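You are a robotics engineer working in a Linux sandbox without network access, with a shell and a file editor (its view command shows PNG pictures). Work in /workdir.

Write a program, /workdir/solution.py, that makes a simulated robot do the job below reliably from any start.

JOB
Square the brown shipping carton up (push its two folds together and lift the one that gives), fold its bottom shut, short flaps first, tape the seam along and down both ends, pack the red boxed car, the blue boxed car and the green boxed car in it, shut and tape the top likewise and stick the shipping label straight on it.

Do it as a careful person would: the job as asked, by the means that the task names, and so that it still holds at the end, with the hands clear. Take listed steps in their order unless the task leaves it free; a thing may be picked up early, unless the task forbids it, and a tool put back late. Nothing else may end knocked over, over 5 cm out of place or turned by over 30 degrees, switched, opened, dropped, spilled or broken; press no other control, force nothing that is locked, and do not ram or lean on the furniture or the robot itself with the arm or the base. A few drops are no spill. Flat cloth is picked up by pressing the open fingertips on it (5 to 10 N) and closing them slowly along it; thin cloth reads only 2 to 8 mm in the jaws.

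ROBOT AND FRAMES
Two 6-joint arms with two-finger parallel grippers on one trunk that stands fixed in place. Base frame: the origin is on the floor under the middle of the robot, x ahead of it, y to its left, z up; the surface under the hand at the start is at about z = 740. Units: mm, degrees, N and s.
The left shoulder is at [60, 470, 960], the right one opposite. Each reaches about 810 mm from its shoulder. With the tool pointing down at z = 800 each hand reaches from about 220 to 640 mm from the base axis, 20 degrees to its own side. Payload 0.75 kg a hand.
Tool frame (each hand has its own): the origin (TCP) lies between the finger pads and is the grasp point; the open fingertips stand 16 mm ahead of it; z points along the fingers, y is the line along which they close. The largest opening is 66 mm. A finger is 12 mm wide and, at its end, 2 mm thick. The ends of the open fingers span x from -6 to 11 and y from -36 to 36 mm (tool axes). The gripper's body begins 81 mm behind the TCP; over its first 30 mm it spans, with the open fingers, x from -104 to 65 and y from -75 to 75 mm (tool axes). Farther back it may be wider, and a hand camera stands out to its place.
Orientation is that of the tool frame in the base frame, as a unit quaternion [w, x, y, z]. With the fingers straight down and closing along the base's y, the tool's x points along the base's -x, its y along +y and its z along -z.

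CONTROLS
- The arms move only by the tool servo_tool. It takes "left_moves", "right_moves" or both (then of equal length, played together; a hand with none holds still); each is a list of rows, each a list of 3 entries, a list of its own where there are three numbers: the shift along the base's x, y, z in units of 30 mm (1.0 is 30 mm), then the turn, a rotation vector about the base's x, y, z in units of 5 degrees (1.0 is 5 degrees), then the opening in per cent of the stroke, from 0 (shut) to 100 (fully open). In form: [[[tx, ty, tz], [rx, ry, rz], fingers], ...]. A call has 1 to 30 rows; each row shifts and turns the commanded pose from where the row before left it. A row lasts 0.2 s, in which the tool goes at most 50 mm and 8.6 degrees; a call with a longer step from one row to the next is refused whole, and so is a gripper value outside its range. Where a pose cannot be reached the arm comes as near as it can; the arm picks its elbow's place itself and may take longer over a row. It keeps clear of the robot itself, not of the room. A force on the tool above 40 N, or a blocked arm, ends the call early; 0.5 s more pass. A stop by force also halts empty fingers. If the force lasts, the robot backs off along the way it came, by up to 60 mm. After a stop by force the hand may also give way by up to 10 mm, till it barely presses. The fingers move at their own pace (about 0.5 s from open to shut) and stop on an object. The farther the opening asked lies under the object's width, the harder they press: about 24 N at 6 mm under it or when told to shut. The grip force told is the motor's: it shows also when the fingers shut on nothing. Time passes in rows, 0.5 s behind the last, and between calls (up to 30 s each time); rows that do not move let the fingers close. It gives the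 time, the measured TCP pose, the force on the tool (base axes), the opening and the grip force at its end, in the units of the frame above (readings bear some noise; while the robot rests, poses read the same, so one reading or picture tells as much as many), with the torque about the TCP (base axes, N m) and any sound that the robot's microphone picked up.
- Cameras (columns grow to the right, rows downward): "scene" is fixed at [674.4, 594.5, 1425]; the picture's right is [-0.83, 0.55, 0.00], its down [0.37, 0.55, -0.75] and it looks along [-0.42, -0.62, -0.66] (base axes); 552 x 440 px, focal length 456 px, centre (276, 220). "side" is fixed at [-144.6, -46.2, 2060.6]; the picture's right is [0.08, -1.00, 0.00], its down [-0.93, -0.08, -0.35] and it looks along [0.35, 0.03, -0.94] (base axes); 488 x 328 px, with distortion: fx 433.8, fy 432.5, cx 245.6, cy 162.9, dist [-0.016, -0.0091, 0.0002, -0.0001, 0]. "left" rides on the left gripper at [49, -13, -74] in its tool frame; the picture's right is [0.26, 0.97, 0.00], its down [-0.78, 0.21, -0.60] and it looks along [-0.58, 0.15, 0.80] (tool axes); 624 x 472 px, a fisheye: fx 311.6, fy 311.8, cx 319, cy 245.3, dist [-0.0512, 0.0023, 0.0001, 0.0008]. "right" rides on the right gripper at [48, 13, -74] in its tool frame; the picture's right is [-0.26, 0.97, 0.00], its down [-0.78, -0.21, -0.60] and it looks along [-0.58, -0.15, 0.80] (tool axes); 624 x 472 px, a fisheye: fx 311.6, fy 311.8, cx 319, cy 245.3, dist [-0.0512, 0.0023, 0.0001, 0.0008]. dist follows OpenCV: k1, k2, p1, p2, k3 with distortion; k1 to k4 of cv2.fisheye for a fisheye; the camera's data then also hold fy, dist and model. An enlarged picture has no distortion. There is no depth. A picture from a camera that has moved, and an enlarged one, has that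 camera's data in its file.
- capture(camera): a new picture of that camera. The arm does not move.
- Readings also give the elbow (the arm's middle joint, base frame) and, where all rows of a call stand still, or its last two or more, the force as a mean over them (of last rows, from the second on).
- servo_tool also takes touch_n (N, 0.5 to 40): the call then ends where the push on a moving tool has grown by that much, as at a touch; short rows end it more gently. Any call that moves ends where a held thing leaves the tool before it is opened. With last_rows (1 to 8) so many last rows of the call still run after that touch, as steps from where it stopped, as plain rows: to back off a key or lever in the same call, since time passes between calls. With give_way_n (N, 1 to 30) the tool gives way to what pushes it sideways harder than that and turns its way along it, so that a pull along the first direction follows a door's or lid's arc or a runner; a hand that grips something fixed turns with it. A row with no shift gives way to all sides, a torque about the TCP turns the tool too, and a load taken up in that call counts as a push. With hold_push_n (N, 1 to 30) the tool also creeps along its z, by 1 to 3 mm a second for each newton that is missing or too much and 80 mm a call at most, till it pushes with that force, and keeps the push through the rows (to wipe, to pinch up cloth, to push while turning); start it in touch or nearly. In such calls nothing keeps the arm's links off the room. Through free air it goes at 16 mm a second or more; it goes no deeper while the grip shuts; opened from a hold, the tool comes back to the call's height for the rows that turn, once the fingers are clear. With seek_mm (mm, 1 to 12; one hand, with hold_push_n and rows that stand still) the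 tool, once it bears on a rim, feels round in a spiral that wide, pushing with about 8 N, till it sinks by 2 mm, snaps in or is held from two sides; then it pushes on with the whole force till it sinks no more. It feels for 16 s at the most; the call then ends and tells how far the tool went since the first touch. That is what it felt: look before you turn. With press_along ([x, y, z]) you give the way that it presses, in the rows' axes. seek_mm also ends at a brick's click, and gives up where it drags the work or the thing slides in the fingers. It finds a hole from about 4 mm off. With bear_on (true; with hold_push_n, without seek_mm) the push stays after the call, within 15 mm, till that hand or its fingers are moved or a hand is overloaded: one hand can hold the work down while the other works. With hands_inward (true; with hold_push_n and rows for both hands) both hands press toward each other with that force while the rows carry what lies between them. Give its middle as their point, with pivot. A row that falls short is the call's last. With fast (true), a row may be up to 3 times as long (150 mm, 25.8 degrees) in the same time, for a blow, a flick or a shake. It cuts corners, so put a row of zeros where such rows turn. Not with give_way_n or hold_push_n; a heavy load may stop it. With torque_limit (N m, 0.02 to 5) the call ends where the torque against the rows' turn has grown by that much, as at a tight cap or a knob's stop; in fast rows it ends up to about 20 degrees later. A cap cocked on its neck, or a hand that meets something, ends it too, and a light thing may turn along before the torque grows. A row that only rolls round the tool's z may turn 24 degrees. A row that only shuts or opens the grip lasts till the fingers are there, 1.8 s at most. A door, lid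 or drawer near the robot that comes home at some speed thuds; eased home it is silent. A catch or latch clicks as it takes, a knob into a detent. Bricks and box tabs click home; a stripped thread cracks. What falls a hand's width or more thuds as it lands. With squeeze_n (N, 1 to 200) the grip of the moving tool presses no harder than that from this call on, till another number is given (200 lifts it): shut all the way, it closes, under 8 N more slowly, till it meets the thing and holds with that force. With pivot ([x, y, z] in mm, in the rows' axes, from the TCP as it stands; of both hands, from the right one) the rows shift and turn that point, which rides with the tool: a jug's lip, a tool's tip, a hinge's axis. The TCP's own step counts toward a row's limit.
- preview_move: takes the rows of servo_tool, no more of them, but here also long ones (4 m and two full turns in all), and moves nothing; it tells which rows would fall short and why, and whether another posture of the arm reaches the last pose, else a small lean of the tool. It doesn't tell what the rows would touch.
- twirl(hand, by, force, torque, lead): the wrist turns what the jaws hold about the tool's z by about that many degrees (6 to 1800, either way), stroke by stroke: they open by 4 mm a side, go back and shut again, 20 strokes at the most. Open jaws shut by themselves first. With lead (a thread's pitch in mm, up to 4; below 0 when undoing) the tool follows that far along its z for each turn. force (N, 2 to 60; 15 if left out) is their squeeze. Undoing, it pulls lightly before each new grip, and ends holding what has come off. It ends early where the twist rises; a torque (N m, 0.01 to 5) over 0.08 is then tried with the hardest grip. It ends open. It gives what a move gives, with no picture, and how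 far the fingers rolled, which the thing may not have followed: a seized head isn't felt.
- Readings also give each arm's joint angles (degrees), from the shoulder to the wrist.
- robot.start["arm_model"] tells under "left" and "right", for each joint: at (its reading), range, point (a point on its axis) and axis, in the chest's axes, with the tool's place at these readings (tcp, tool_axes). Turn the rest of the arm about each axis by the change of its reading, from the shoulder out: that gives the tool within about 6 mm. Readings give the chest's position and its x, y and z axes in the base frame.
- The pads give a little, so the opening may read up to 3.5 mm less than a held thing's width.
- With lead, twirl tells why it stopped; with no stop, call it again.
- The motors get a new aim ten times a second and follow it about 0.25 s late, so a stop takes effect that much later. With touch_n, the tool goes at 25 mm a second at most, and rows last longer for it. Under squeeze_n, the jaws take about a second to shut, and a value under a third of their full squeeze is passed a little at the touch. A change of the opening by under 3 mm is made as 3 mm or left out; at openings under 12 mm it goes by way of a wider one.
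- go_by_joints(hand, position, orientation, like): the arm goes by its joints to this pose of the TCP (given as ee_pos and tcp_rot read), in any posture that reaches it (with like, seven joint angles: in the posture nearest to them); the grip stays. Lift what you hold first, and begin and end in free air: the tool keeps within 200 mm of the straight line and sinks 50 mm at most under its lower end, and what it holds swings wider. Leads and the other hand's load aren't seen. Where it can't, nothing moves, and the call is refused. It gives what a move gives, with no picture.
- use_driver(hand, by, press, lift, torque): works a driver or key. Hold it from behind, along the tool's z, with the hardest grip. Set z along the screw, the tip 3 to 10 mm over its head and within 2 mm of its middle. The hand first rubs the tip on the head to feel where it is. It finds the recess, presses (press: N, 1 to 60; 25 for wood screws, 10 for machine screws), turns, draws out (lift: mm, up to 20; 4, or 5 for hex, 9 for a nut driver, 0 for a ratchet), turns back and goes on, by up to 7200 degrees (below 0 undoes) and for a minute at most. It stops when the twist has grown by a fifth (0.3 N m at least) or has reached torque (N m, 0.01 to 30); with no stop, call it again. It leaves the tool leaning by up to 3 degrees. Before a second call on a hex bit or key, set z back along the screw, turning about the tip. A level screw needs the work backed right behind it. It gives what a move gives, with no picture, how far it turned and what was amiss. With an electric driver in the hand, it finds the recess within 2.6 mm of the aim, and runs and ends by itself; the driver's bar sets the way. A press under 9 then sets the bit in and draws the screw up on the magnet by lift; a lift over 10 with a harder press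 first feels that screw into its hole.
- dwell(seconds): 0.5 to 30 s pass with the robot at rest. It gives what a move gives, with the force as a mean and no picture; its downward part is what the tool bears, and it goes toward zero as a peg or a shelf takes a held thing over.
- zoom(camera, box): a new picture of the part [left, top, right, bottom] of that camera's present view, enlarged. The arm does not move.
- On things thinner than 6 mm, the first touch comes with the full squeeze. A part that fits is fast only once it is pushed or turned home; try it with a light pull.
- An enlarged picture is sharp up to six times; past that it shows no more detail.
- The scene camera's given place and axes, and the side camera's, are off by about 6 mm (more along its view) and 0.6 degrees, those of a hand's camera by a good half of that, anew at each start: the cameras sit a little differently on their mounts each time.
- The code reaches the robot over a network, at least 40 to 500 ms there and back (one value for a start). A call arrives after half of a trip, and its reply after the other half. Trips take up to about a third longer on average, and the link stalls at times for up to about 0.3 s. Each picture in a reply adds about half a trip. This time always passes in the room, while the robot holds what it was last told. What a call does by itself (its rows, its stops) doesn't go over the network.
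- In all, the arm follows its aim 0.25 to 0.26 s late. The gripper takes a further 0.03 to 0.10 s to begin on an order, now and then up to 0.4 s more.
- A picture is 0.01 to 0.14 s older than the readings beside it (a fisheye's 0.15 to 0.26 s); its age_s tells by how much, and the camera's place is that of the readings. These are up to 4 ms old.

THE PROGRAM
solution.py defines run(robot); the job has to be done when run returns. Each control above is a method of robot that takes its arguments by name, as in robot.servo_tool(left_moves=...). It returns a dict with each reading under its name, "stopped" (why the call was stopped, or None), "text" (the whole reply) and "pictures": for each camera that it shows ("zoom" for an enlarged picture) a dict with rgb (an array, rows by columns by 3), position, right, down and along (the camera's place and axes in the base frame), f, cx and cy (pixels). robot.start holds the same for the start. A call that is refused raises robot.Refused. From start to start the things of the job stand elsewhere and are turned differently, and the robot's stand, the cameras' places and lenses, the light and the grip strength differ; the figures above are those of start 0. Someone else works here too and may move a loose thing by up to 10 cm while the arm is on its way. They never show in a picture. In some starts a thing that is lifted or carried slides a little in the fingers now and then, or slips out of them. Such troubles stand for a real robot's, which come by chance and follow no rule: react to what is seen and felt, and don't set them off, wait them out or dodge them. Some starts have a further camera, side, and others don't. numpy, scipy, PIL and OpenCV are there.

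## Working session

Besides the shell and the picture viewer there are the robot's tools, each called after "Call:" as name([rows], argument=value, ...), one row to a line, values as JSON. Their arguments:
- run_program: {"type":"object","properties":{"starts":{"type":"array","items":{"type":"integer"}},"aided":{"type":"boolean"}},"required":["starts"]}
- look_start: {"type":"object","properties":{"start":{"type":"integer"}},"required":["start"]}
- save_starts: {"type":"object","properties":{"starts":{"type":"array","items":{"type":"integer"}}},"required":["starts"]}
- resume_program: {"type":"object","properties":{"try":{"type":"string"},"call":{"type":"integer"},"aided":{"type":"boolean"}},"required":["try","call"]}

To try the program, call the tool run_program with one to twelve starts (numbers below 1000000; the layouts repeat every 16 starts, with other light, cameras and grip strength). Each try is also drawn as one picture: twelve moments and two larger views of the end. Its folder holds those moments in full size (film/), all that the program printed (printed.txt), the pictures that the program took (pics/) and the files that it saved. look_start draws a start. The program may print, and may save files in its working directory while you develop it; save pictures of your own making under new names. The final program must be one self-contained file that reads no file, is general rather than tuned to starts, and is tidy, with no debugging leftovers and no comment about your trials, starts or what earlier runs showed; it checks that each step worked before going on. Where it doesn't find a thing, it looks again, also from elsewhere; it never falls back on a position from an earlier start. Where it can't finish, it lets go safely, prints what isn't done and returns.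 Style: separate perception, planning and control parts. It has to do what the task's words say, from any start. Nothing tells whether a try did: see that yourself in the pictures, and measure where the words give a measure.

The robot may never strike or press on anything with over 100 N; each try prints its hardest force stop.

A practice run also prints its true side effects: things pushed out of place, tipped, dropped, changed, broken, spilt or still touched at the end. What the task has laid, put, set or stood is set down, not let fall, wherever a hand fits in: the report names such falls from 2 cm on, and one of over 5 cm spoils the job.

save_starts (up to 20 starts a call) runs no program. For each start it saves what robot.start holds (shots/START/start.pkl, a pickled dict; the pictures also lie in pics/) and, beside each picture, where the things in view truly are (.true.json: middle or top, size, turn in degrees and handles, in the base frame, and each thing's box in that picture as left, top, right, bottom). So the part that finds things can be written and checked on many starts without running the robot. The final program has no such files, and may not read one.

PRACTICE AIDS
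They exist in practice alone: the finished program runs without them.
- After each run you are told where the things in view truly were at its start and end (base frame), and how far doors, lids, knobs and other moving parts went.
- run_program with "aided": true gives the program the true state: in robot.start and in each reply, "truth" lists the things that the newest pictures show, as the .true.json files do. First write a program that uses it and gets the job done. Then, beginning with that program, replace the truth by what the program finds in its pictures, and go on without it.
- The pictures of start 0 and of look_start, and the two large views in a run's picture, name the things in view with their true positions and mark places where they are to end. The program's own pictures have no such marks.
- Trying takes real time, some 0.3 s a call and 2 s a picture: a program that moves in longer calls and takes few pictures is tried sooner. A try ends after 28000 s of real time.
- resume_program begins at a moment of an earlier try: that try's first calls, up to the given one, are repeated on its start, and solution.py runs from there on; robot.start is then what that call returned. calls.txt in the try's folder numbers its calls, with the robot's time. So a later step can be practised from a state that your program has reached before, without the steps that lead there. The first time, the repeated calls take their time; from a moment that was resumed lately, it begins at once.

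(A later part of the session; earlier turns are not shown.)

```bash
cd /workdir && sed -n 400,760p src/p_job.py
```

```text
            room = Room("right", rig.right.errors, hand_balls("right", GUN_OPENING),
                        {"carton": carton_box(watch.carton._replace(rim=rim, flaps=np.full(4, 50)))})
            yield room.best_posture(track(taking_steps("right", watch.places["gun"], GUN_GRIPS[0][0]), "right"), rig.right.posture)[1]

        def fold():
            rig.perform(self.at_carton(
                lambda carton: sum(long_flap_steps(carton.rim, min(0, *carton.flaps[1::2]))[:2], []), LONG_FLAP_HANDS)[:7])
            rim = watch.carton.rim
            for _ in range(9):
                rig.dwell(6)
                if (rig.right.lag() - rig.left.lag()) @ rim.y < -3:
                    break
            _, shut, away = long_flap_steps(rim)
            rig.perform(shut, lag=20)
            rig.dwell(8)
            rig.perform(away)
            watch.expect(with_flaps(watch.carton, True, 53))

        self.station_carton(TAPING_STATIONS, rate)
        self.achieve(fold, lambda carton: min(carton.flaps[1::2]) > 35, "a long flap stays up")

    # ------------------------------------------------------------ taping

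    def return_gun(self):
        if self.gun_stand:
            self.gun_stand = None
            self.attempt(self.take_gun)
            self.lay_gun_down()
        self.rig.park(*SIDES)

    def lay_gun_down(self):
        """Lay the gun on its stand if it has one, else where it belongs."""
        self.set_down("gun", self.gun_stand or self.best_home(self.watch.carton)[0] or self.gun_home, GUN_OPENING)
        self.gun_left_at = None if self.gun_stand else self.watch.places["gun"]

    def best_home(self, carton):
        """The place, within a hand's breadth of where the gun lay at first, at which it is easiest to set down."""
        rig, home = self.rig, self.gun_home
        room = Room("right", rig.right.errors, hand_balls("right", GUN_OPENING),
                    {**rig.room("right", ("table", "gun")).boxes, "carton": carton_box(carton)})
        places = [(home.shifted(shift * heading(way)).turned(EZ, swing), shift / 4 + abs(swing) / 3)
                  for shift, way in [(0, 0)] + list(product((15, 30), range(0, 360, 60))) for swing in (0, -9, 9, -18, 18)]
        return choose(places, lambda place: [
            room.best_posture(track(setting_steps("right", place, self.grips["gun"]), "right"), rig.right.posture)[1],
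            2 * room.block_gaps(placed(place, GUN_BALLS)).min()])

    def tape(self):
        """Lay strips, each with a fresh grip, till one is both heard and seen to be whole."""
        for push in (10, 12, 10):
            self.attempt(self.take_gun)
            try:
                heard = self.run_tape(push)
            except Trouble:
                heard = False
                self.rig.back_off("right", by=100)
                self.get_clear()
            self.lay_gun_down()
            self.watch.see_carton()
            seen = min(self.watch.carton.flaps[1::2]) > 65 and self.watch.taped()
            if heard and seen:
                return
        if not (heard or seen):
            raise Trouble("the tape does not hold")

    def hold_gun(self, held):
        self.held = held
        self.rig.right.hold(placed(held, GUN_BALLS), (0.25, held.at(10, 10, 25)), held.at(ROLLER))

    def take_gun(self):
        self.reach_for("gun", GUN_GRIPS, GUN_OPENING)
        if self.gun_left_at and not within(self.watch.places["gun"], self.gun_left_at, 25, 15):
            self.gun_home = self.watch.places["gun"]
        self.gun_left_at = None
        if not 17 < self.rig.grip("right", 0) < 36:
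            raise Trouble("the gun's handle is not between the fingers")
        self.hold_gun(HANGING_GUN)
        self.lift("gun")
        if not 17 < self.rig.right.opening < 27:
            self.set_down("gun", self.watch.places["gun"], GUN_OPENING)
            raise Trouble("the gun sits askew between the fingers")

    def best_slopes(self, rim, held):
        hand = np.concatenate([hand_balls("right", 22), placed(held, GUN_BALLS)])

        def rate(slopes):
            poses = track(gun_steps(rim, held, sum(tape_stroke(*slopes), [])), "right")
            yield self.rig.best_posture("right", poses, ("carton", "gun"), hand)[1]

        return choose(GUN_SLOPES.items(), rate, 12)

    def best_stroke(self, rim, push):
        slopes, _ = self.best_slopes(rim, self.held)
        if slopes is None:
            raise Trouble("the seam is out of reach")
        return tape_stroke(*slopes, push)

    def see_gun_in_hand(self, *cameras):
        views = [self.rig.look(camera) for camera in cameras]
        self.hold_gun(self.watch.in_hand("right", GUN, self.held, PINCH, (3, 0, 4, 0, 6, 3), views) or self.held)

    def run_tape(self, push):
        """Lay a strip up the far end, along the seam and down the near end; true if it is heard to run unbroken."""
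        rig, watch, arm = self.rig, self.watch, self.rig.right
        self.at_carton(lambda carton: one_hand("left", [over_both_flaps(carton.rim, h) for h in (65, 3)]), {"left": 54})
        rim = watch.carton.rim
        rig.perform(one_hand("left", [over_both_flaps(rim, 3)], -19 * EZ, 30))
        watch.expect(with_flaps(watch.carton, True, 90))

        def roll(part, left=None, raised=0.0):
            rig.sounds = ""
            rig.perform(gun_steps(rim.shifted(0, 0, raised), self.held, part, left), lag=38)
            return rig.sounds

        def roll_on_wall(onto, along, left):
            return roll(onto, left), roll(along, left, roller_sunk(arm.pose @ self.held, arm.lag(), rim))

        rig.begin(gun_steps(rim, self.held, sum(self.best_stroke(rim, push), [])), {"right": 0}, pace=0.7)
        self.see_gun_in_hand(*SIDES)
        stroke = self.best_stroke(rim, push)
        roll(stroke.before_far)
        rig.settle("right")
        far = roll_on_wall(stroke.onto_far, stroke.up_far, 3.5 * rim.x - 22 * EZ)
        between_walls = roll(stroke.off_far, -19 * EZ)
        if "rip" not in far[1]:
            raise Trouble("the tape does not catch")
        self.see_gun_in_hand("right")
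        between_walls += roll(stroke.onto_top)

        rig.perform(one_hand("left", [over_both_flaps(rim, 53, -95)], np.zeros(3), 120))
        rig.begin(one_hand("left", [behind_the_gun(rim, 60).shifted(80 * rim.y), behind_the_gun(rim, 3)]), {"left": 0})
        between_walls += roll(stroke.along_top)
        rig.perform(one_hand("left", [behind_the_gun(rim, 30)], speed=100))
        rig.settle("left")
        rig.perform(one_hand("left", [behind_the_gun(rim, 3)], -16 * EZ, 30))
        between_walls += roll(stroke.to_edge, -19 * EZ)
        near = roll_on_wall(stroke.onto_near, stroke.down_near, -3.5 * rim.x - 22 * EZ)
        roll(stroke.tear_off, -19 * EZ)
        rig.perform(one_hand("left", [rig.left.aim.advanced(-60)], np.zeros(3), 120))
        return "rip" in near[1] and "snap" not in far[1] + between_walls + near[0]

    # ------------------------------------------------------------ turning over

    def turn_over(self):
        rig, watch = self.rig, self.watch
        rim = watch.carton.rim
        body = set_on_table(Pose(rim.p, rim.R @ rot_y(180)))
        watch.know(open_carton(body))

        def rate(way):
            (lying, *first), (upright, *second) = turning_over(body, *way)
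            yield 8 + self.carton_room(watch.carton, lying @ BODY_TO_RIM, upright @ BODY_TO_RIM)
            yield from rig.ease(quarter_turn(body, lying, *first), THREE_POINTS)
            yield from rig.ease(quarter_turn(lying, upright, *second), THREE_POINTS)

        def roll(goal, *press):
            steps = self.at_carton(lambda carton: quarter_turn(carton.rim @ BODY_TO_RIM.inv(), goal, *press), THREE_POINTS)
            watch.expect(open_carton(goal))
            rig.perform(steps)

        def spread():
            rig.perform(self.at_carton(lambda carton: spreading_steps(carton.rim), BOTH_HANDS, BACK_EDGE))
            watch.expect(with_flaps(watch.carton, True, -20))

        way, _ = choose([((station, sense), cost) for sense in (1, -1)
                         for station, cost in stations((385, 365, 405), (-15, -45, 15), (-8, -20, 6), 0)], rate)
        if way is None:
            raise Trouble("there is no room for it")
        for goal, *press in turning_over(body, *way):
            self.achieve(partial(roll, goal, *press), lambda carton: carton.rim.z @ goal.z > 0.9, "it does not roll")
        watch.carton = facing(watch.carton, heading(-60))
        self.achieve(spread, lambda carton: max(carton.flaps[1::2]) < -8, "its flaps do not spread")
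        rig.park("right")

    # ------------------------------------------------------------ packing

    def pack(self, name):
        for _ in range(5):
            try:
                self.pack_car(name)
            except Trouble:
                self.let_go()
            if self.watch.in_carton(name):
                return
        raise Trouble("it does not get into the carton")

    def take_car(self, name, grips):
        """Pick a car up; returns its frame in the tool's, and its size as it lies."""
        rig, arm = self.rig, self.rig.left
        self.reach_for(name, grips, STROKE)
        if not 38 < rig.grip("left", 34) < 62:
            raise Trouble(f"the {name} is not between the fingers")
        held = self.grips[name].level.inv()
        arm.hold(Box(held, CAR).balls(), (0.06, held.p))
        self.lift(name)
        size = CAR if arm.opening > 46 else CAR[[0, 2, 1]]
        return held @ Pose((0, 0, (size[2] - CAR[2]) / 2)), size

    def shift_car(self, name):
        """Move a car to where the hand can take it as it must for packing."""
        rig, here = self.rig, self.watch.places[name]

        def rate(place):
            yield rig.clearance([Box(place, CAR)], ()) - 12
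            yield from rig.ease(setting_steps("left", place, self.grips[name]), {"left": STROKE}, ("table",))
            yield self.best_grip(name, place, PACKING_GRIPS, STROKE)[1]

        self.take_car(name, SHIFTING_GRIPS)
        places = stations(range(300, 580, 45), range(190, 430, 45), yaw_of(here.x) + np.arange(-90, 91, 30),
                          CAR[2] / 2, here)
        self.set_down(name, choose([(place, cost / 3) for place, cost in places], rate)[0] or here, STROKE)

    def pack_car(self, name):
        rig, watch, number = self.rig, self.watch, list(CARS).index(name)

        def rate(rim):
            for later in range(number, 3):
                yield from rig.ease(packing_steps(watch.carton._replace(rim=rim), CAR, later, PACKING_GRIPS[0][0].level.inv()),
                                    {"left": STROKE}, ("carton", "table"))

        self.station_carton(PACKING_STATIONS, rate)
        rig.park("right")
        if self.best_grip(name, watch.find(name), PACKING_GRIPS, STROKE)[1] < 3:
            self.shift_car(name)
        self.stow_car(name, number, *self.take_car(name, PACKING_GRIPS))

    def stow_car(self, name, number, held, size):
        rig, watch, arm = self.rig, self.watch, self.rig.left
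        inward = held @ Pose(R=rot_z(0 if held.x[0] > 0 else 180))

        def check_hold(mm, degrees):
            seen = watch.in_hand("left", car_shape(CARS[name], size), inward, inward.local(vec(0, 0, 6)),
                                 (4, 0, 3, 0, 12, 0), [rig.look("left")])
            if seen is None or not within(seen, inward, mm, degrees):
                raise Trouble(f"the {name} slips in the fingers")

        check_hold(12, 8)
        steps = self.at_carton(lambda carton: packing_steps(carton, size, number, inward), {"left": arm.grip})
        try:
            rig.perform(steps[1:2])
            rig.settle("left")
            check_hold(30, 14)
            rig.perform(steps[2:], lag=20)
        except Trouble:
            rig.move(steps[0].hands, speed=60)
            raise
        arm.hold()
        rig.grip("left", STROKE if number < 2 else arm.opening + 7)
        rig.perform(one_hand("left", [arm.aim.advanced(-25), steps[0].hands["left"]], speed=90))

    # ------------------------------------------------------------ the label

    def best_labelling(self, rim):
        """The hand's slant and the side of its camera with which the label is best taken and laid."""
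        def rate(way):
            laying = laying_steps(label_seat(rim), label_hand(0, *way).inv())
            yield from self.rig.ease(laying + leaving_steps(label_seat(rim), laying[-1].hands["right"]), {"right": 14})
            yield self.best_grip("feeder", self.watch.places["feeder"], label_grips(*way), 22)[1]

        return choose([((slant, camera), abs(slant) / 8) for slant in range(-12, 43, 6) for camera in (1, -1)], rate)

    def place_shut_carton(self):
        """Drag the carton to where it can be labelled and is clear of the gun's place, unless it stands so."""
        rig, watch = self.rig, self.watch

        def rate(rim):
            here = watch.carton.rim
            if rim is not here:
                yield 8 + self.carton_room(watch.carton, *between(here, rim, 4)[1:])
            if self.gun_stand:
                yield self.best_home(watch.carton._replace(rim=rim))[1]
            yield from rig.ease(dabbing_steps(rim, DABS[0]) + dabbing_steps(rim, DABS[-1]), {"left": 44})
            yield self.best_labelling(rim)[1]
            if rim is not here:
                yield self.best_drag(here, rim, TOP_SPOTS)[1]

        def drag(goal):
            steps = self.at_carton(lambda carton: self.dragging(carton.rim.advanced(2), goal.advanced(2), TOP_SPOTS),
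                                   DRAGGING_HANDS, BACK_EDGE)
            watch.expect(watch.carton._replace(rim=goal))
            rig.perform(steps, lag=40)

        for _ in range(3):
            places = stations((360, 330, 400), (60, 20, 100, 140), (-55, -40, -70), RIM_ON_BOTTOM)
            goal, _ = choose([(rim, cost + 12) for rim, cost in places] + [(watch.carton.rim, 0)], rate)
            if goal in (None, watch.carton.rim):
                return
            self.achieve(partial(drag, goal), lambda carton: True, "it does not slide")

    def stick_label(self):
        rig, watch = self.rig, self.watch
        self.place_shut_carton()
        held = self.attempt(self.take_label)
        rim = watch.carton.rim
        seat = label_seat(rim)
        laying = laying_steps(seat, held)
        rig.perform(laying[:2])
        rig.settle("right", within=1)
        rig.perform(laying[2:])
        rig.right.hold()

        rig.begin(one_hand("left", [on_label(rim, DABS[0], 50), on_label(rim, DABS[-1], 0)]), {"left": 44})
        rig.perform(dabbing_steps(rim, DABS[0])[:-1])
        rig.grip("right", 14)
        rig.perform(leaving_steps(seat, laying[-1].hands["right"]))
        rig.park("right")
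        rig.perform(dabbing_steps(rim, DABS[0])[-1:] + [step for along in DABS[1:] for step in dabbing_steps(rim, along)])
        rig.back_off("left")
        straight = watch.label_lies(seat)
        rig.park("left")
        if not straight:
            raise Trouble("it is not seen to lie straight")

    def take_label(self):
        """Bring the label from the feeder to above its seat; returns its frame in the tool's."""
        rig, watch = self.rig, self.watch
        way, _ = self.best_labelling(watch.carton.rim)
        if way is None:
            raise Trouble("it is out of reach")
        held = label_hand(0, *way).inv()
        if not len(rig.right.burden):
            rig.park("left")
            watch.find("feeder")
            self.reach_for("feeder", label_grips(*way), 22)
            rig.grip("right", 0)
            rig.perform([taking_steps("right", watch.places["feeder"], self.grips["feeder"])[2]._replace(speed=40)])
            rig.right.hold(placed(held, LABEL_BALLS))
        for _ in range(3):
            seat = label_seat(watch.carton.rim)
            rig.begin(laying_steps(seat, held), {"right": 0}, pace=0.6)
            views = watch.look_from("left", seat.at(0, 0, 30), 270, 65)
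            seen = watch.in_hand("right", LABEL, drooping(held), LABEL_PINCH, (3, 3, 0, 6, 0, 3), views)
            if watch.carton_stayed(views) or not watch.carton_moved():
                break
        if seen is None:
            rig.right.hold()
            raise Trouble("it is not between the fingers")
        slip = held.inv() @ seen
        twist = yaw_of(slip.x)
        return held @ Pose(slip.at(LABEL_PINCH), rot_z(twist * ramp(abs(twist), 3, 9))) @ Pose(-LABEL_PINCH)


def run(robot):
    job = Job(robot)
    stages = job.stages()
    for number, (name, stage) in enumerate(stages):
        try:
            stage()
        except (Trouble, robot.Refused) as trouble:
            print(f"Gave up {name}: {trouble}. Not done: " + "; ".join(name for name, _ in stages[number:]))
            try:
                job.let_go()
            except (Trouble, robot.Refused) as further:
                print(f"The hands are not clear: {further}")
            return
    print("The carton is packed, taped and labelled.")
```

```bash
cd /workdir && cat src/dev.py; cat mk.sh sm.sh st.sh
```

```text
# ---------------------------------------------------------------- dev helpers
import pickle, time, sys, os, traceback
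from PIL import Image
np.set_printoptions(precision=1, suppress=True, linewidth=220)
_log=None
def log(*a):
    global _log
    if _log is None: _log=open('log.txt','w')
    print(*a,file=_log,flush=True)
def short(n): return n.replace('brown shipping ','').replace('carton ','')
def iv(v): return '('+','.join(str(int(round(x))) for x in v)+')'
class Spy:
    def __init__(s,robot): s._r=robot; s.start=robot.start; s.Refused=robot.Refused; s.n=0; s.truth={}; s.fresh={}; s.clock=0; s.take(robot.start)
    def take(s,r):
        if 'truth' in r and r.get('pictures'): s.fresh={short(t['name']):t for t in r['truth']}; s.truth.update(s.fresh)
        s.clock=r.get('clock',s.clock); s.force={k:r.get(k+'_finger_force',0) for k in SIDES}
    def __getattr__(s,k):
        f=getattr(s._r,k)
        def g(**kw):
            r=f(**kw); s.n+=1; s.take(r)
            snd=[l for l in r['text'].split('\n') if l and not l.startswith(('stops so far','left_','right_','clock','chest','left joints allow','right joints allow','stopped'))] if k!='capture' else []
            if r.get('stopped') or snd: log('    !',s.n,k,r.get('stopped') or '',str(snd)[:200])
            return r
        return g
def _enc(v):
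    if isinstance(v,Pose): return ('POSE',v.p,v.R)
    if isinstance(v,Box): return ('BOX',v.frame.p,v.frame.R,v.half*2)
    if isinstance(v,ArmErrors): return ('ERR',v.side,v.values)
    if isinstance(v,Grip): return ('GRIP',*map(_enc,v))
    if isinstance(v,Carton): return ('CARTON',_enc(v.rim),v.depth,v.flaps,v.skew)
    if isinstance(v,dict): return {k:_enc(x) for k,x in v.items()}
    if isinstance(v,list): return [_enc(x) for x in v]
    return v
def _dec(v):
    if isinstance(v,tuple) and v and isinstance(v[0],str):
        if v[0]=='POSE': return Pose(*v[1:])
        if v[0]=='BOX': return Box(Pose(*v[1:3]),v[3])
        if v[0]=='ERR': return ArmErrors(*v[1:])
        if v[0]=='GRIP': return Grip(*map(_dec,v[1:]))
        if v[0]=='CARTON': return Carton(_dec(v[1]),*v[2:])
    if isinstance(v,dict): return {k:_dec(x) for k,x in v.items()}
    if isinstance(v,list): return [_dec(x) for x in v]
    return v
def dump_view(v,name,**extra):
    d=_enc({k:x for k,x in v.__dict__.items() if k in('pose','f','c','fisheye','dist','size','camera','joints','mount','table_tint')}); d['png']=cv2.imencode('.png',v.rgb)[1]; d['hid']=np.packbits(v.hidden); d['extra']=_enc(extra)
    pickle.dump(d,open(name+'.view','wb'))
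def read_view(path):
    d=pickle.load(open(path,'rb')); v=View.__new__(View); v.rgb=cv2.imdecode(d.pop('png'),1); h=d.pop('hid'); v.hidden=np.unpackbits(h)[:v.rgb.shape[0]*v.rgb.shape[1]].reshape(v.rgb.shape[:2])>0
    v.tint=v.table_tint=None; v.ballots={}; v.__dict__.update(_dec(d)); v.name=os.path.basename(path)[:-5]; return v
def tpose(t): return Pose(t['centre'],rot_z(t['yaw']))
def tgun(t):
    c,h=vec(*t['centre']),vec(*t['handles'][0]); R=rot_z(t['yaw']); return Pose((c+h)/2-R@vec(-47,8.5,29),R)
def tight(rig,side,pose,without=()):
    room=rig.room(side,without); out=[]
    for q in rig.arms[side].errors.solutions(pose):
        g=room.gaps(q); n=room.names+['arm']; out.append(f"{iv(q)} m{joint_margin(q):.0f} "+' '.join(f'{n[k]}:{g[k]:.0f}' for k in np.argsort(g)[:3]))
    log('tight',side,' | '.join(out))
def wrapf(owner,name,after=None,before=None):
    f=owner[name] if isinstance(owner,dict) else getattr(owner,name)
    def g(*a,**k):
        c=before and before(*a,**k); r=f(*a,**k); after and after(r,*a,**k); return r
    owner.__setitem__(name,g) if isinstance(owner,dict) else setattr(owner,name,g)
SHOT=[0]; CAMS=['scene']; HALF=230
def shoot(rig,p,half=None):
    for cam in CAMS:
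        pic=rig.robot.capture(camera=cam)['pictures'][cam]; v=View(pic); im=v.rgb
        if cam not in SIDES:
            c=v.pixels(vec(*p)); h=(half or HALF)*v.f[0]/np.linalg.norm(vec(*p)-v.pose.p)
            b=[int(max(0,c[0]-h)),int(max(0,c[1]-h)),int(min(v.size[0],c[0]+h)),int(min(v.size[1],c[1]+h))]; im=cv2.resize(im[b[1]:b[3],b[0]:b[2]],None,fx=2,fy=2,interpolation=cv2.INTER_CUBIC)
        Image.fromarray(im).save(f'f{SHOT[0]:02d}{cam}.png')
    SHOT[0]+=1
def angle(rig):
    rig.robot.capture(camera='scene'); T=rig.robot.fresh
    return '[t%.0f a%.0f f%s]'%(rig.robot.clock,next((T[k]['now'] if k!='back wall' else 180-T[k]['now'] for k in('left wall','right wall','back wall') if k in T),-1),T.get('back bottom flap',{}).get('now'))
def probe(rig):
    rig.robot.capture(camera='scene'); T=rig.robot.fresh; c=lambda k:J.gauge.at(vec(*T[k]['centre']))
    ax=[];off=[]; mid=(rig.left.tip+rig.right.tip)/2; hy=rig.left.pose.y
    for w in ('front','back','left','right'):
        P={k:c(n) for k,n in ((-1,w+' bottom flap'),(0,w+' wall'),(1,w+' top flap')) if n in T}; ks=sorted(P); d=90 if w in('front','back') else 86.2
        if len(ks)>1: a=unit(P[ks[-1]]-P[ks[0]]); ax.append(a); off.append([(r.tip-P[ks[0]])@a+ks[0]*d for r in (rig.left,rig.right)])
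    if not ax: return '[?]'
    a=unit(np.mean(ax,0)); lw=next((T[k]['now'] if k!='back wall' else 180-T[k]['now'] for k in('left wall','right wall','back wall') if k in T),-1)
    return '[t%.0f a%.0f y%.0f,%.0f tip%.0f tw%.0f]'%(rig.robot.clock,lw,*np.mean(off,0),np.degrees(np.arcsin(-a[2])),np.degrees(np.arccos(min(1,abs(a@hy)))))
J=None; DRY=False
def instrument():
    G=globals()
    def init(s,*a):
        Exception.__init__(s,*a); st=traceback.extract_stack()[:-1]; log('  TROUBLE',J.rig.robot.n,*a,'@',' '.join(f'{f.name}:{f.lineno}' for f in st[-6:] if f.name not in('g','dev_run')))
    Trouble.__init__=init
    def looked(v,rig,cam):
        v.name=f'v{rig.robot.n:04d}{cam}'; w=J.watch
        dump_view(v,v.name,truth=rig.robot.fresh,carton=w.carton,places=w.places,arms={s:a.pose for s,a in rig.arms.items()},held=J.held)
    DRY or wrapf(Rig,'look',looked)
    perform=Rig.perform
    def perf(rig,steps,lag=30.):
        out=[]
        try:
            for s in steps:
                try: perform(rig,[s],lag)
                finally:
                    out.append('/'.join(iv(rig.arms[k].lag()) for k in s.hands))
                    if G.get('PROBE') and G['PROBE'](sys._getframe(1).f_code.co_name,len(steps)): out[-1]+=probe(rig)
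                    if G.get('FILM') and G['FILM'](sys._getframe(1).f_code.co_name,len(steps)): shoot(rig,np.mean([rig.arms[k].tip for k in s.hands],axis=0))
        finally: DRY or log('   do',sys._getframe(1).f_code.co_name,sys._getframe(1).f_lineno,f'#{rig.robot.n}',' '.join(out))
    Rig.perform=perf
    wrapf(Rig,'grip',lambda r,rig,side,o: log('   grip',side,o,r,'%.1fN'%rig.robot.force[side]))
    def chosen(r,options,rate,*a,**k):
        if any(f.name=='choose' for f in traceback.extract_stack()) or G.get('INNER'): return
        who=sys._getframe(2).f_code.co_name
        if who in('best_pinch','best_drag','best_grip','best_home','best_standing') and r[1]>8: return
        log('  chose',who,desc(r[0]),'%.0f'%r[1])
        if r[1]<5:
            G['INNER']=1
            for o in ([r[0]] if r[0] is not None else [o for o,c in sorted(options,key=lambda p:p[1])[:2]]):
                v=[]
                for x in rate(o):
                    v.append('%.0f'%x)
                    if x<-99: break
                log('  rated',who,desc(o),' '.join(v))
            G['INNER']=0
    wrapf(G,'choose',chosen)
    def explain(rig,steps,grips,without=('carton',),pace=1):
        for side,grip in grips.items():
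            hand=rig.arms[side].hand(grip); P=track(steps,side); q,sc=rig.best_posture(side,P,without,hand)
            if q is not None and sc<5:
                room=rig.room(side,without,hand,True); P=[a.toward(b,x) for a,b in zip(P,P[1:]+P[-1:]) for x in (0,.25,.5,.75)]; w=[]
                for i,q in enumerate(room.follow(P,q) or []): g=room.gaps(q)[:-1]; w.append(min((g.min(),room.names[g.argmin()]),(2*joint_margin(q),'joint'),(q[2]-20,'elbow'),(2*abs(q[4])-10,'wrist'))+(i/4,iv(q)))
                log('  tight',[f.name for f in traceback.extract_stack() if f.name in dir(Job) and f.name not in('at_carton','achieve','attempt')][-1],side,'%.0f'%sc,'%.0f %s step%.1f %s'%min(w) if w else '')
    wrapf(Rig,'begin',before=explain)
    if DRY: return
    def mid(r,w):
        if sys._getframe(2).f_code.co_name=='square_up': J.rig.dwell(0.5); log('  CK call',J.rig.robot.n); pickle.dump((J.rig.robot.n,state(J)),open(f'stage2_{J.rig.robot.n}.pkl','wb'))
    wrapf(Watch,'see_carton',mid)
    nm=lambda views:','.join(getattr(v,'name','?')[1:6] for v in views[:5])
    def shadow(stuff,frame):
        T=J.rig.robot.fresh; k={'red':'red boxed car','blue':'blue boxed car','green':'green boxed car','tape':'red tape gun','dark':'shipping label','paper':'shipping label'}.get(stuff)
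        if k not in T or 'centre' not in T[k]: return ''
        t=J.gauge@(tgun(T[k]) if stuff=='tape' else tpose(T[k])); return f"err{iv(frame.p-t.p)} {wrap(yaw_of(frame.x)-yaw_of(t.x),180):.0f} tilt{T[k].get('tilt')}"
    def fitted(r,views,shape,frame,*a):
        who=sys._getframe(2).f_code.co_name
        if who!='fit_carton': log('  fit',who,shape[0].stuff,nm(views),desc(r.frame),'d',np.round(r.values,1),'a%.2f'%r.agreement,shadow(shape[0].stuff,r.frame))
    wrapf(G,'fit_on_table',fitted); wrapf(G,'fit_held',fitted)
    def cfit(r,views,e):
        T=J.rig.robot.truth; s=' '.join(''.join(w[0] for w in k.split())+'=%g'%t['now'] for k,t in sorted(T.items()) if 'now' in t and abs(t['now'])>0.9 and k not in ('back wall','right wall'))
        if 'inside' in T: t=J.gauge@Pose(T['inside']['top'],rot_z(T['inside']['yaw'])); s+=f" err{iv((r[0].rim.p-t.p)[:2])} {wrap(yaw_of(r[0].rim.x)-yaw_of(t.x),180):.0f}"
        log('  carton',nm(views),desc(r[0].rim),'d',iv(r[0].rim.p-e.rim.p),iv(r[0].flaps),'skew%.0f a%.2f'%(r[0].skew,r[1]),'|',s)
    wrapf(G,'fit_carton',cfit); wrapf(G,'fit_tube',cfit)
    wrapf(G,'mean_vote',lambda r,views,stuff,pts: log('  vote',sys._getframe(2).f_code.co_name,stuff,nm(views),'%.2f'%r))
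    wrapf(Job,'run_tape',lambda r,*a: log('  heard',r))
    wrapf(G,'calibrate_arms',lambda r,shots,*a: len(shots)>7 and log('  calib',len(shots),iv(r[2]),desc(r[0])))
    wrapf(G,'spot',lambda r,views,shape,*a: log('  spot',shape[0].stuff,desc(r)))
def desc(o):
    if isinstance(o,Pose): return f'{iv(o.p)}{yaw_of(o.x):.0f}'
    if isinstance(o,Grip): return 'G'+iv(o.at.p)+iv(o.at.z*10)
    if isinstance(o,(tuple,list)): return '['+' '.join(map(desc,o))+']'
    return str(o)
def state(job):
    w=job.watch; r=job.rig
    return _enc(dict(arms={k:a.__dict__ for k,a in r.arms.items()},things=r.things,tints=r.table_tints,truth=r.robot.truth,watch={k:v for k,v in w.__dict__.items() if k not in('rig','views')},job={k:v for k,v in job.__dict__.items() if k not in('rig','watch')}))
def dev_run(robot,first=0,last=99,ck=None,after=None):
    global J
    robot=Spy(robot); instrument()
    if ck:
        import glob; C=[pickle.load(open(f,'rb')) for c in ck.split(',') for f in glob.glob(f'/workdir/runs/{c}*/stage{first}.pkl')+glob.glob(f'/workdir/runs/{c}*/stage{first}_*.pkl')]
        n,d=min(C,key=lambda c:sum(np.abs(c[1]['arms'][s]['reading'][1]-robot.start[s+'_ee_pos']).sum() for s in SIDES)); d=_dec(d); robot.start=dict(robot.start,pictures={}); robot.n=n
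    job=J=Job(robot); job.gauge=Pose()
    if ck:
        for s,a in d['arms'].items(): job.rig.arms[s].__dict__.update(a)
        job.rig.things=d['things']; job.rig.table_tints=d['tints']; robot.truth={**d['truth'],**robot.truth}; job.watch.__dict__.update(d['watch']); job.__dict__.update(d['job']); job.rig.note(robot.start)
        if job.watch.carton is None: job.watch.know(lying_tube(job.watch.flat,FLAT_ANGLE))
        if first>2: job.watch.square=True
    for k,(name,stage) in list(enumerate(job.stages()))[first:last+1]:
        log('STAGE',k,name,'call',robot.n,'clock',robot.clock,'cpu %.0f'%time.process_time())
        try: stage()
        except (Trouble,robot.Refused) as e: log('GAVE UP',repr(e)); return job
        if k==0 and 'carton' in robot.truth and not DRY:
            c=robot.truth['carton']; fl=lowest_wall(job.watch.carton); job.gauge=fl@Pose(c['centre'][:2]+[740],rot_z(c['yaw'])).inv(); log('  gauge',iv(fl.p-c['centre']),'%.1f'%yaw_of(job.gauge.x))
        job.rig.dwell(0.5); pickle.dump((robot.n,state(job)),open(f'stage{k+1}.pkl','wb'))
    log('END call',robot.n,'clock',robot.clock,'cpu %.0f'%time.process_time()); after and after(job)
    return job
#!/bin/bash
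cat src/[a-z]_*.py src/dev.py "$@" > solution.py && python3 -m py_compile solution.py
#!/bin/bash
# sm.sh prefix : troubles and outcome of runs
for d in runs/$1*; do echo "== $d $(tail -1 $d/log.txt | cut -c1-120)"; awk '/^STAGE/{st=$2} /TROUBLE|^    !/{print "  s" st, $0}' $d/log.txt | grep -v "heard: \(rip\|a rip\)" | sed 's/; the commanded pose is now the measured one//; s/_run_code:88 <module>:74//' | cut -c1-${2:-200} | head -${3:-14}; done
#!/bin/bash
# st.sh run stage [cut] [head]
awk -v s=$2 '/^STAGE/{st=$2} st==s' runs/$1*/log.txt | sed 's/; the commanded pose is now the measured one//' | cut -c1-${3:-220} | head -${4:-70}
```

```bash
cd /workdir && ls runs | tail -8; cat runs/116*/log.txt | cut -c1-220 | head -40; tail -40 solution.py | cut -c1-200
```

```text
114_start46
115_start50
115_start51
115_start52
115_start60
115_start62
115_start65
116_start52
rest-cmd [ -1.7  -1.1 -11.1] | stop: stopped in row 2 (right hand): the force on the tool changed by as much as was asked; the commanded pose now lies on the row's line, as far along as the tool got 
  at stop-cmd0 [ -1.9  -0.4 -12.8] dwell [-0.3 -0.4 -0.2] after wiggle - reading at stop [-0.3 -1.9 -4.4] => cmd - reading [ 1.4 -0.8  6.7]
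rest-cmd [ -2.3  -2.7 -23.7] | stop: stopped in row 3 (right hand): the force on the tool changed by as much as was asked; the commanded pose now lies on the row's line, as far along as the tool got 
  at stop-cmd0 [ -2.4  -2.9 -25.4] dwell [-0.1  0.5 -5.5] after wiggle - reading at stop [-0.4 -1.1 -9.4] => cmd - reading [ 1.9  1.6 14.3]
rest-cmd [ -1.4  -0.8 -12.2] | stop: stopped in row 2 (right hand): the force on the tool changed by as much as was asked; the commanded pose now lies on the row's line, as far along as the tool got 
  at stop-cmd0 [ -2.   -0.1 -12.1] dwell [0. 0. 0.] after wiggle - reading at stop [-0.7  1.  -6.4] => cmd - reading [0.7 1.8 5.8]
rest-cmd [-1.2  0.3 -7.8] | stop: stopped in row 2 (right hand): the force on the tool changed by as much as was asked; the commanded pose now lies on the row's line, as far along as the tool got 
  at stop-cmd0 [-0.8  0.7 -5.6] dwell [-0.4 -0.3 -0.5] after wiggle - reading at stop [-2.1 -1.3 -2.6] => cmd - reading [-0.9 -1.6  5.2]
    if isinstance(o,(tuple,list)): return '['+' '.join(map(desc,o))+']'
    return str(o)
def state(job):
    w=job.watch; r=job.rig
    return _enc(dict(arms={k:a.__dict__ for k,a in r.arms.items()},things=r.things,tints=r.table_tints,truth=r.robot.truth,watch={k:v for k,v in w.__dict__.items() if k not in('rig','views')},job={k:v
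def dev_run(robot,first=0,last=99,ck=None,after=None):
    global J
    robot=Spy(robot); instrument()
    if ck:
        import glob; C=[pickle.load(open(f,'rb')) for c in ck.split(',') for f in glob.glob(f'/workdir/runs/{c}*/stage{first}.pkl')+glob.glob(f'/workdir/runs/{c}*/stage{first}_*.pkl')]
        n,d=min(C,key=lambda c:sum(np.abs(c[1]['arms'][s]['reading'][1]-robot.start[s+'_ee_pos']).sum() for s in SIDES)); d=_dec(d); robot.start=dict(robot.start,pictures={}); robot.n=n
    job=J=Job(robot); job.gauge=Pose()
    if ck:
        for s,a in d['arms'].items(): job.rig.arms[s].__dict__.update(a)
        job.rig.things=d['things']; job.rig.table_tints=d['tints']; robot.truth={**d['truth'],**robot.truth}; job.watch.__dict__.update(d['watch']); job.__dict__.update(d['job']); job.rig.note(robot.s
        if job.watch.carton is None: job.watch.know(lying_tube(job.watch.flat,FLAT_ANGLE))
        if first>2: job.watch.square=True
    for k,(name,stage) in list(enumerate(job.stages()))[first:last+1]:
        log('STAGE',k,name,'call',robot.n,'clock',robot.clock,'cpu %.0f'%time.process_time())
        try: stage()
        except (Trouble,robot.Refused) as e: log('GAVE UP',repr(e)); return job
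        if k==0 and 'carton' in robot.truth and not DRY:
            c=robot.truth['carton']; fl=lowest_wall(job.watch.carton); job.gauge=fl@Pose(c['centre'][:2]+[740],rot_z(c['yaw'])).inv(); log('  gauge',iv(fl.p-c['centre']),'%.1f'%yaw_of(job.gauge.x))
        job.rig.dwell(0.5); pickle.dump((robot.n,state(job)),open(f'stage{k+1}.pkl','wb'))
    log('END call',robot.n,'clock',robot.clock,'cpu %.0f'%time.process_time()); after and after(job)
    return job
def probe(robot):
    rig=Rig(robot); arm=rig.right
    rig.swing('right',rest_joints('right'))
    def wiggle():
        for d in ((0,0,1),(0,0,-1),(0,1,0),(0,-1,0)):
            rig.note(robot.servo_tool(right_moves=[[list(np.array(d)*.5),[0,0,0],100]]*3+[[[0,0,0],[0,0,0],100]]*2))
        return arm.reading
    for target,d in ((vec(400,-200,900),(0,0,-1)),(vec(560,-130,900),(0,0,-1)),(vec(400,-200,900),(0,1,0)),(vec(330,-330,900),(0,0,1))):
        P=Pose(target,axes_zx(rot_y(-20)@-EZ,EX)); q=[x for x in arm.errors.solutions(P) if x[4]>0][0]
        rig.swing('right',q); base=wiggle(); off=base.p-arm.sent.p
        r=rig.note(robot.servo_tool(right_moves=[[list(np.array(d)*.15),[0,0,0],100]]*5+[[list(np.array(d)*-.15),[0,0,0],100]]*8,touch_n=0.5))
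        a=arm.reading; rig.dwell(2); b=arm.reading; c=wiggle()
        log('rest-cmd',off,'| stop:',r['stopped'],'\n  at stop-cmd0',a.p-arm.sent.p,'dwell',b.p-a.p,'after wiggle - reading at stop',c.p-a.p,'=> cmd - reading',c.p-off-a.p)
def run(robot): probe(robot)
```

```bash
cd /workdir && cat src/m_look.py
```

```text
# ---------------------------------------------------------------- looking: what stands where

Thing = namedtuple("Thing", "shape height yaws side distance boxes")
CARS = {f"{colour} car": colour for colour in ("red", "blue", "green")}
THINGS = {"gun": Thing(GUN, TABLE, range(0, 360, 8), "right", 280, gun_boxes),
          "feeder": Thing(FEEDER, LABEL_HEIGHT, range(-160, -19, 8), "right", 200, feeder_boxes),
          **{name: Thing(car_shape(colour), TABLE + CAR[2] / 2, range(0, 180, 10), "left", 200, car_boxes)
             for name, colour in CARS.items()}}
SURE, FLOOR_PER_CAR = 0.42, 0.28


def within(a, b, mm, degrees):
    return bool(np.all(np.less(a.gap(b), (mm, degrees))))


class Watch:
    """Keeps track of the things on the table by looking at them, and tells the rig what is in its way."""

    def __init__(self, rig):
        self.rig = rig
        self.places = {}
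        self.carton = self.former = None
        self.square = False
        start = [rig.view(camera, picture) for camera, picture in rig.robot.start["pictures"].items()]
        self.fixed = [view.camera for view in start if view.camera not in SIDES]
        self.views = start

    def note(self, name, frame, boxes=None):
        self.places[name] = frame
        self.rig.things.update({f"{name} {part}": box for part, box in (boxes or THINGS[name].boxes)(frame).items()})

    def forget(self, name):
        self.rig.things = {key: box for key, box in self.rig.things.items() if not key.startswith(name)}

    def look_from(self, side, target, distance, elevation=60.0, unlike=(), toward=None):
        """A picture of a target by a hand's camera, from another bearing than the pictures in unlike; [] if none."""
        rig, bearings = self.rig, [yaw_of(view.pose.p - target) for view in unlike]
        posture = view_posture(rig.room(side), rig.arms[side].posture, target, distance, elevation, bearings, toward)
        if posture is None:
            return []
        rig.go(side, posture)
        return [rig.look(side)]

    def overview(self):
        """Pictures of the whole table, by the fixed cameras and by each empty hand from high up."""
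        views = []
        for side, arm in self.rig.arms.items():
            if not len(arm.burden):
                for across in (60, 330):
                    views += self.look_from(side, vec(450, -across * SIDE[side], TABLE), 380, 70)
                self.rig.park(side)
        return views + [self.rig.look(camera) for camera in self.fixed]

    def survey(self):
        """Find the flat carton, calibrate both arms on it, and spot all other things."""
        rig = self.rig
        for side in SIDES:
            rig.swing(side, rest_joints(side))
        for attempt in range(3):
            self.views = (self.overview() if attempt else self.views) + [rig.look(camera) for camera in self.fixed]
            if self.calibrate(spot(self.views, FLAT_CARTON, TABLE, range(-135, -44, 5))):
                break
        else:
            raise Trouble("the flat carton is not found")
        self.views += self.overview()
        self.note("leaflet", find_leaflet(self.views[-6:]).frame, leaflet_boxes)
        for name in THINGS:
            self.note(name, self.spot(name, self.views))

    def spot(self, name, views, near=None):
        """Roughly where a thing is; the gun's handle is as red as a car."""
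        thing, gun = THINGS[name], self.places.get("gun")
        taken = [gun.at(x, 0, 0) for x in (-130, -60, 34)] if name == "red car" else []
        return spot(views, thing.shape, thing.height, thing.yaws, near, taken)

    def calibrate(self, flat):
        """Sight the flat carton from many postures; true if enough of the sightings agree."""
        rig, shots = self.rig, []
        errors = {side: ArmErrors(side) for side in SIDES}
        for side, arm in rig.arms.items():
            known = len(shots)
            for posture in survey_postures(side, flat, 9):
                rig.travel(side, posture)
                view = rig.look(side)
                self.views.append(view)
                sighting = sight_flat_carton(view, flat, 45 if len(shots) < known + 3 else 25)
                if sighting:
                    shots.append((side, view.joints, view.mount, sighting))
                    if len(shots) <= known + 3:
                        flat, errors, _ = calibrate_arms(shots, flat, errors)
                        arm.recalibrate(errors[side])
            rig.travel(side, rest_joints(side))
        if not shots:
            return False
        flat, errors, misfits = calibrate_arms(shots, flat, errors)
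        agreeing = [shot[0] for shot, misfit in zip(shots, misfits) if misfit < 6]
        if min(map(agreeing.count, SIDES)) < 6:
            errors = {side: ArmErrors(side) for side in SIDES}
        for side, arm in rig.arms.items():
            arm.recalibrate(errors[side])
        for view in self.views:
            if view.camera in SIDES:
                view.pose = errors[view.camera].camera(view)
        self.know(lying_tube(flat, FLAT_ANGLE))
        return min(map(agreeing.count, SIDES)) >= 6

    def find(self, name):
        """Look at a thing from close by; where it isn't seen, search for it, from elsewhere too."""
        thing, views = THINGS[name], []
        for attempt in range(6):
            place = self.places[name]
            if attempt == 3:
                views, place = [], self.spot(name, self.overview())
            views += self.look_from(thing.side, place.p, thing.distance * (1 + 0.25 * len(views)), 62, views)
            fit = fit_on_table(views, thing.shape, place)
            if fit.agreement < SURE + 0.1 and views:
                rough = self.spot(name, views, place.p)
                fit = max(fit, fit_on_table(views, thing.shape, rough), key=lambda each: each.agreement)
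            if fit.agreement > SURE:
                self.note(name, fit.frame)
                if within(fit.frame, place, 40, 180):
                    return fit.frame
        raise Trouble(f"the {name} is not found")

    def stayed(self, name):
        """Whether a thing lies about where it did, as the hand that is about to take it sees it."""
        thing, place = THINGS[name], self.places[name]
        fit = fit_on_table([self.rig.look(thing.side)], thing.shape, place, (6, 6, 4))
        if fit.agreement < SURE - 0.1 or not within(fit.frame, place, 8, 6):
            return False
        self.note(name, place.toward(fit.frame, 0.6))
        return True

    def in_hand(self, side, shape, held, pivot, spread, views):
        """A thing's frame in the tool's, as pictures show it; None if they don't."""
        tool = self.rig.arms[side].pose
        fit = fit_held(views, shape, tool @ held, pivot, spread)
        return tool.inv() @ fit.frame if fit.agreement > SURE - 0.1 else None

    def know(self, carton):
        self.former, self.carton = None, carton
        self.rig.things["carton"] = carton_box(carton)

    def expect(self, carton):
        """Note what the carton should be like after a step, and what it is like if the step fails."""
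        former = self.carton
        self.know(carton)
        if not within(former.rim, carton.rim, 20, 10) or abs(former.skew - carton.skew) > 15:
            self.former = former

    def see_carton(self):
        """Look at the carton from two sides, and from more where that leaves doubt."""
        sides, views = [side for side, arm in self.rig.arms.items() if not len(arm.burden)], []
        for _ in range(3):
            for side in (sides * 2)[:2]:
                views += self.look_from(side, self.carton.rim.at(0, 0, -40), 340, 52, views)
            for guess in filter(None, (self.carton, self.former)):
                carton, agreement = (fit_carton if self.square else fit_tube)(views, best_shift(views, guess))
                if carton.skew > 81:
                    carton = sighted_flat(views, carton)
                if carton and agreement > SURE + 0.1:
                    self.know(carton)
                    self.views = views
                    return
        raise Trouble("the carton is not found as expected")

    def carton_moved(self):
        """Look at the carton anew; true if it no longer stands where it did."""
        before = self.carton
        self.see_carton()
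        return not within(self.carton.rim, before.rim, 8, 3)

    def carton_stayed(self, views):
        """Whether the carton stands where it did, by pictures from the hands that are about to touch it."""
        rim, *build = self.carton
        burdens = np.concatenate([placed(arm.pose, arm.burden) for arm in self.rig.arms.values()])
        fit = fit_on_table([view.without(burdens) for view in views], carton_shape(*build), rim)
        return fit.agreement > SURE - 0.1 and within(fit.frame, rim, 14, 6)

    def taped(self):
        """Whether tape shows along the seam and down both ends."""
        for side, (points, outward) in zip(("left", "left", "right"), tape_patches(self.carton.rim)):
            middle = points.mean(0)
            if not facing_views(self.views, middle, outward):
                self.views += self.look_from(side, middle, 250, 45, toward=yaw_of(outward))
            if mean_vote(facing_views(self.views, middle, outward), "tape", points) < -0.1:
                return False
        return True

    def in_carton(self, name):
        """Whether a car's colour shows in the carton or, as glare may pale it, enough of the floor is covered."""
        rim = self.carton.rim
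        views = self.look_from("left", rim.at(0, 0, -50), 300, 85)
        floor = rim.at(lattice(range(-95, 96, 5), range(-68, 69, 4), [FLOOR + CAR[2] - rim.p[2]]))
        cars = (1 - mean_vote(views, "card", floor)) / 2 / FLOOR_PER_CAR
        return bool(views) and (mean_vote(views, CARS[name], floor) > -0.9 or cars > list(CARS).index(name) + 0.5)

    def label_lies(self, seat):
        """Whether the label is seen on its seat, and straight."""
        views = []
        for _ in range(2):
            views += self.look_from("left", seat.p, 250, 70, views)
            fit = fit_on_table(views, LABEL, seat)
            if fit.agreement > SURE - 0.1 and within(fit.frame, seat, 25, 8):
                return True
        return False
```

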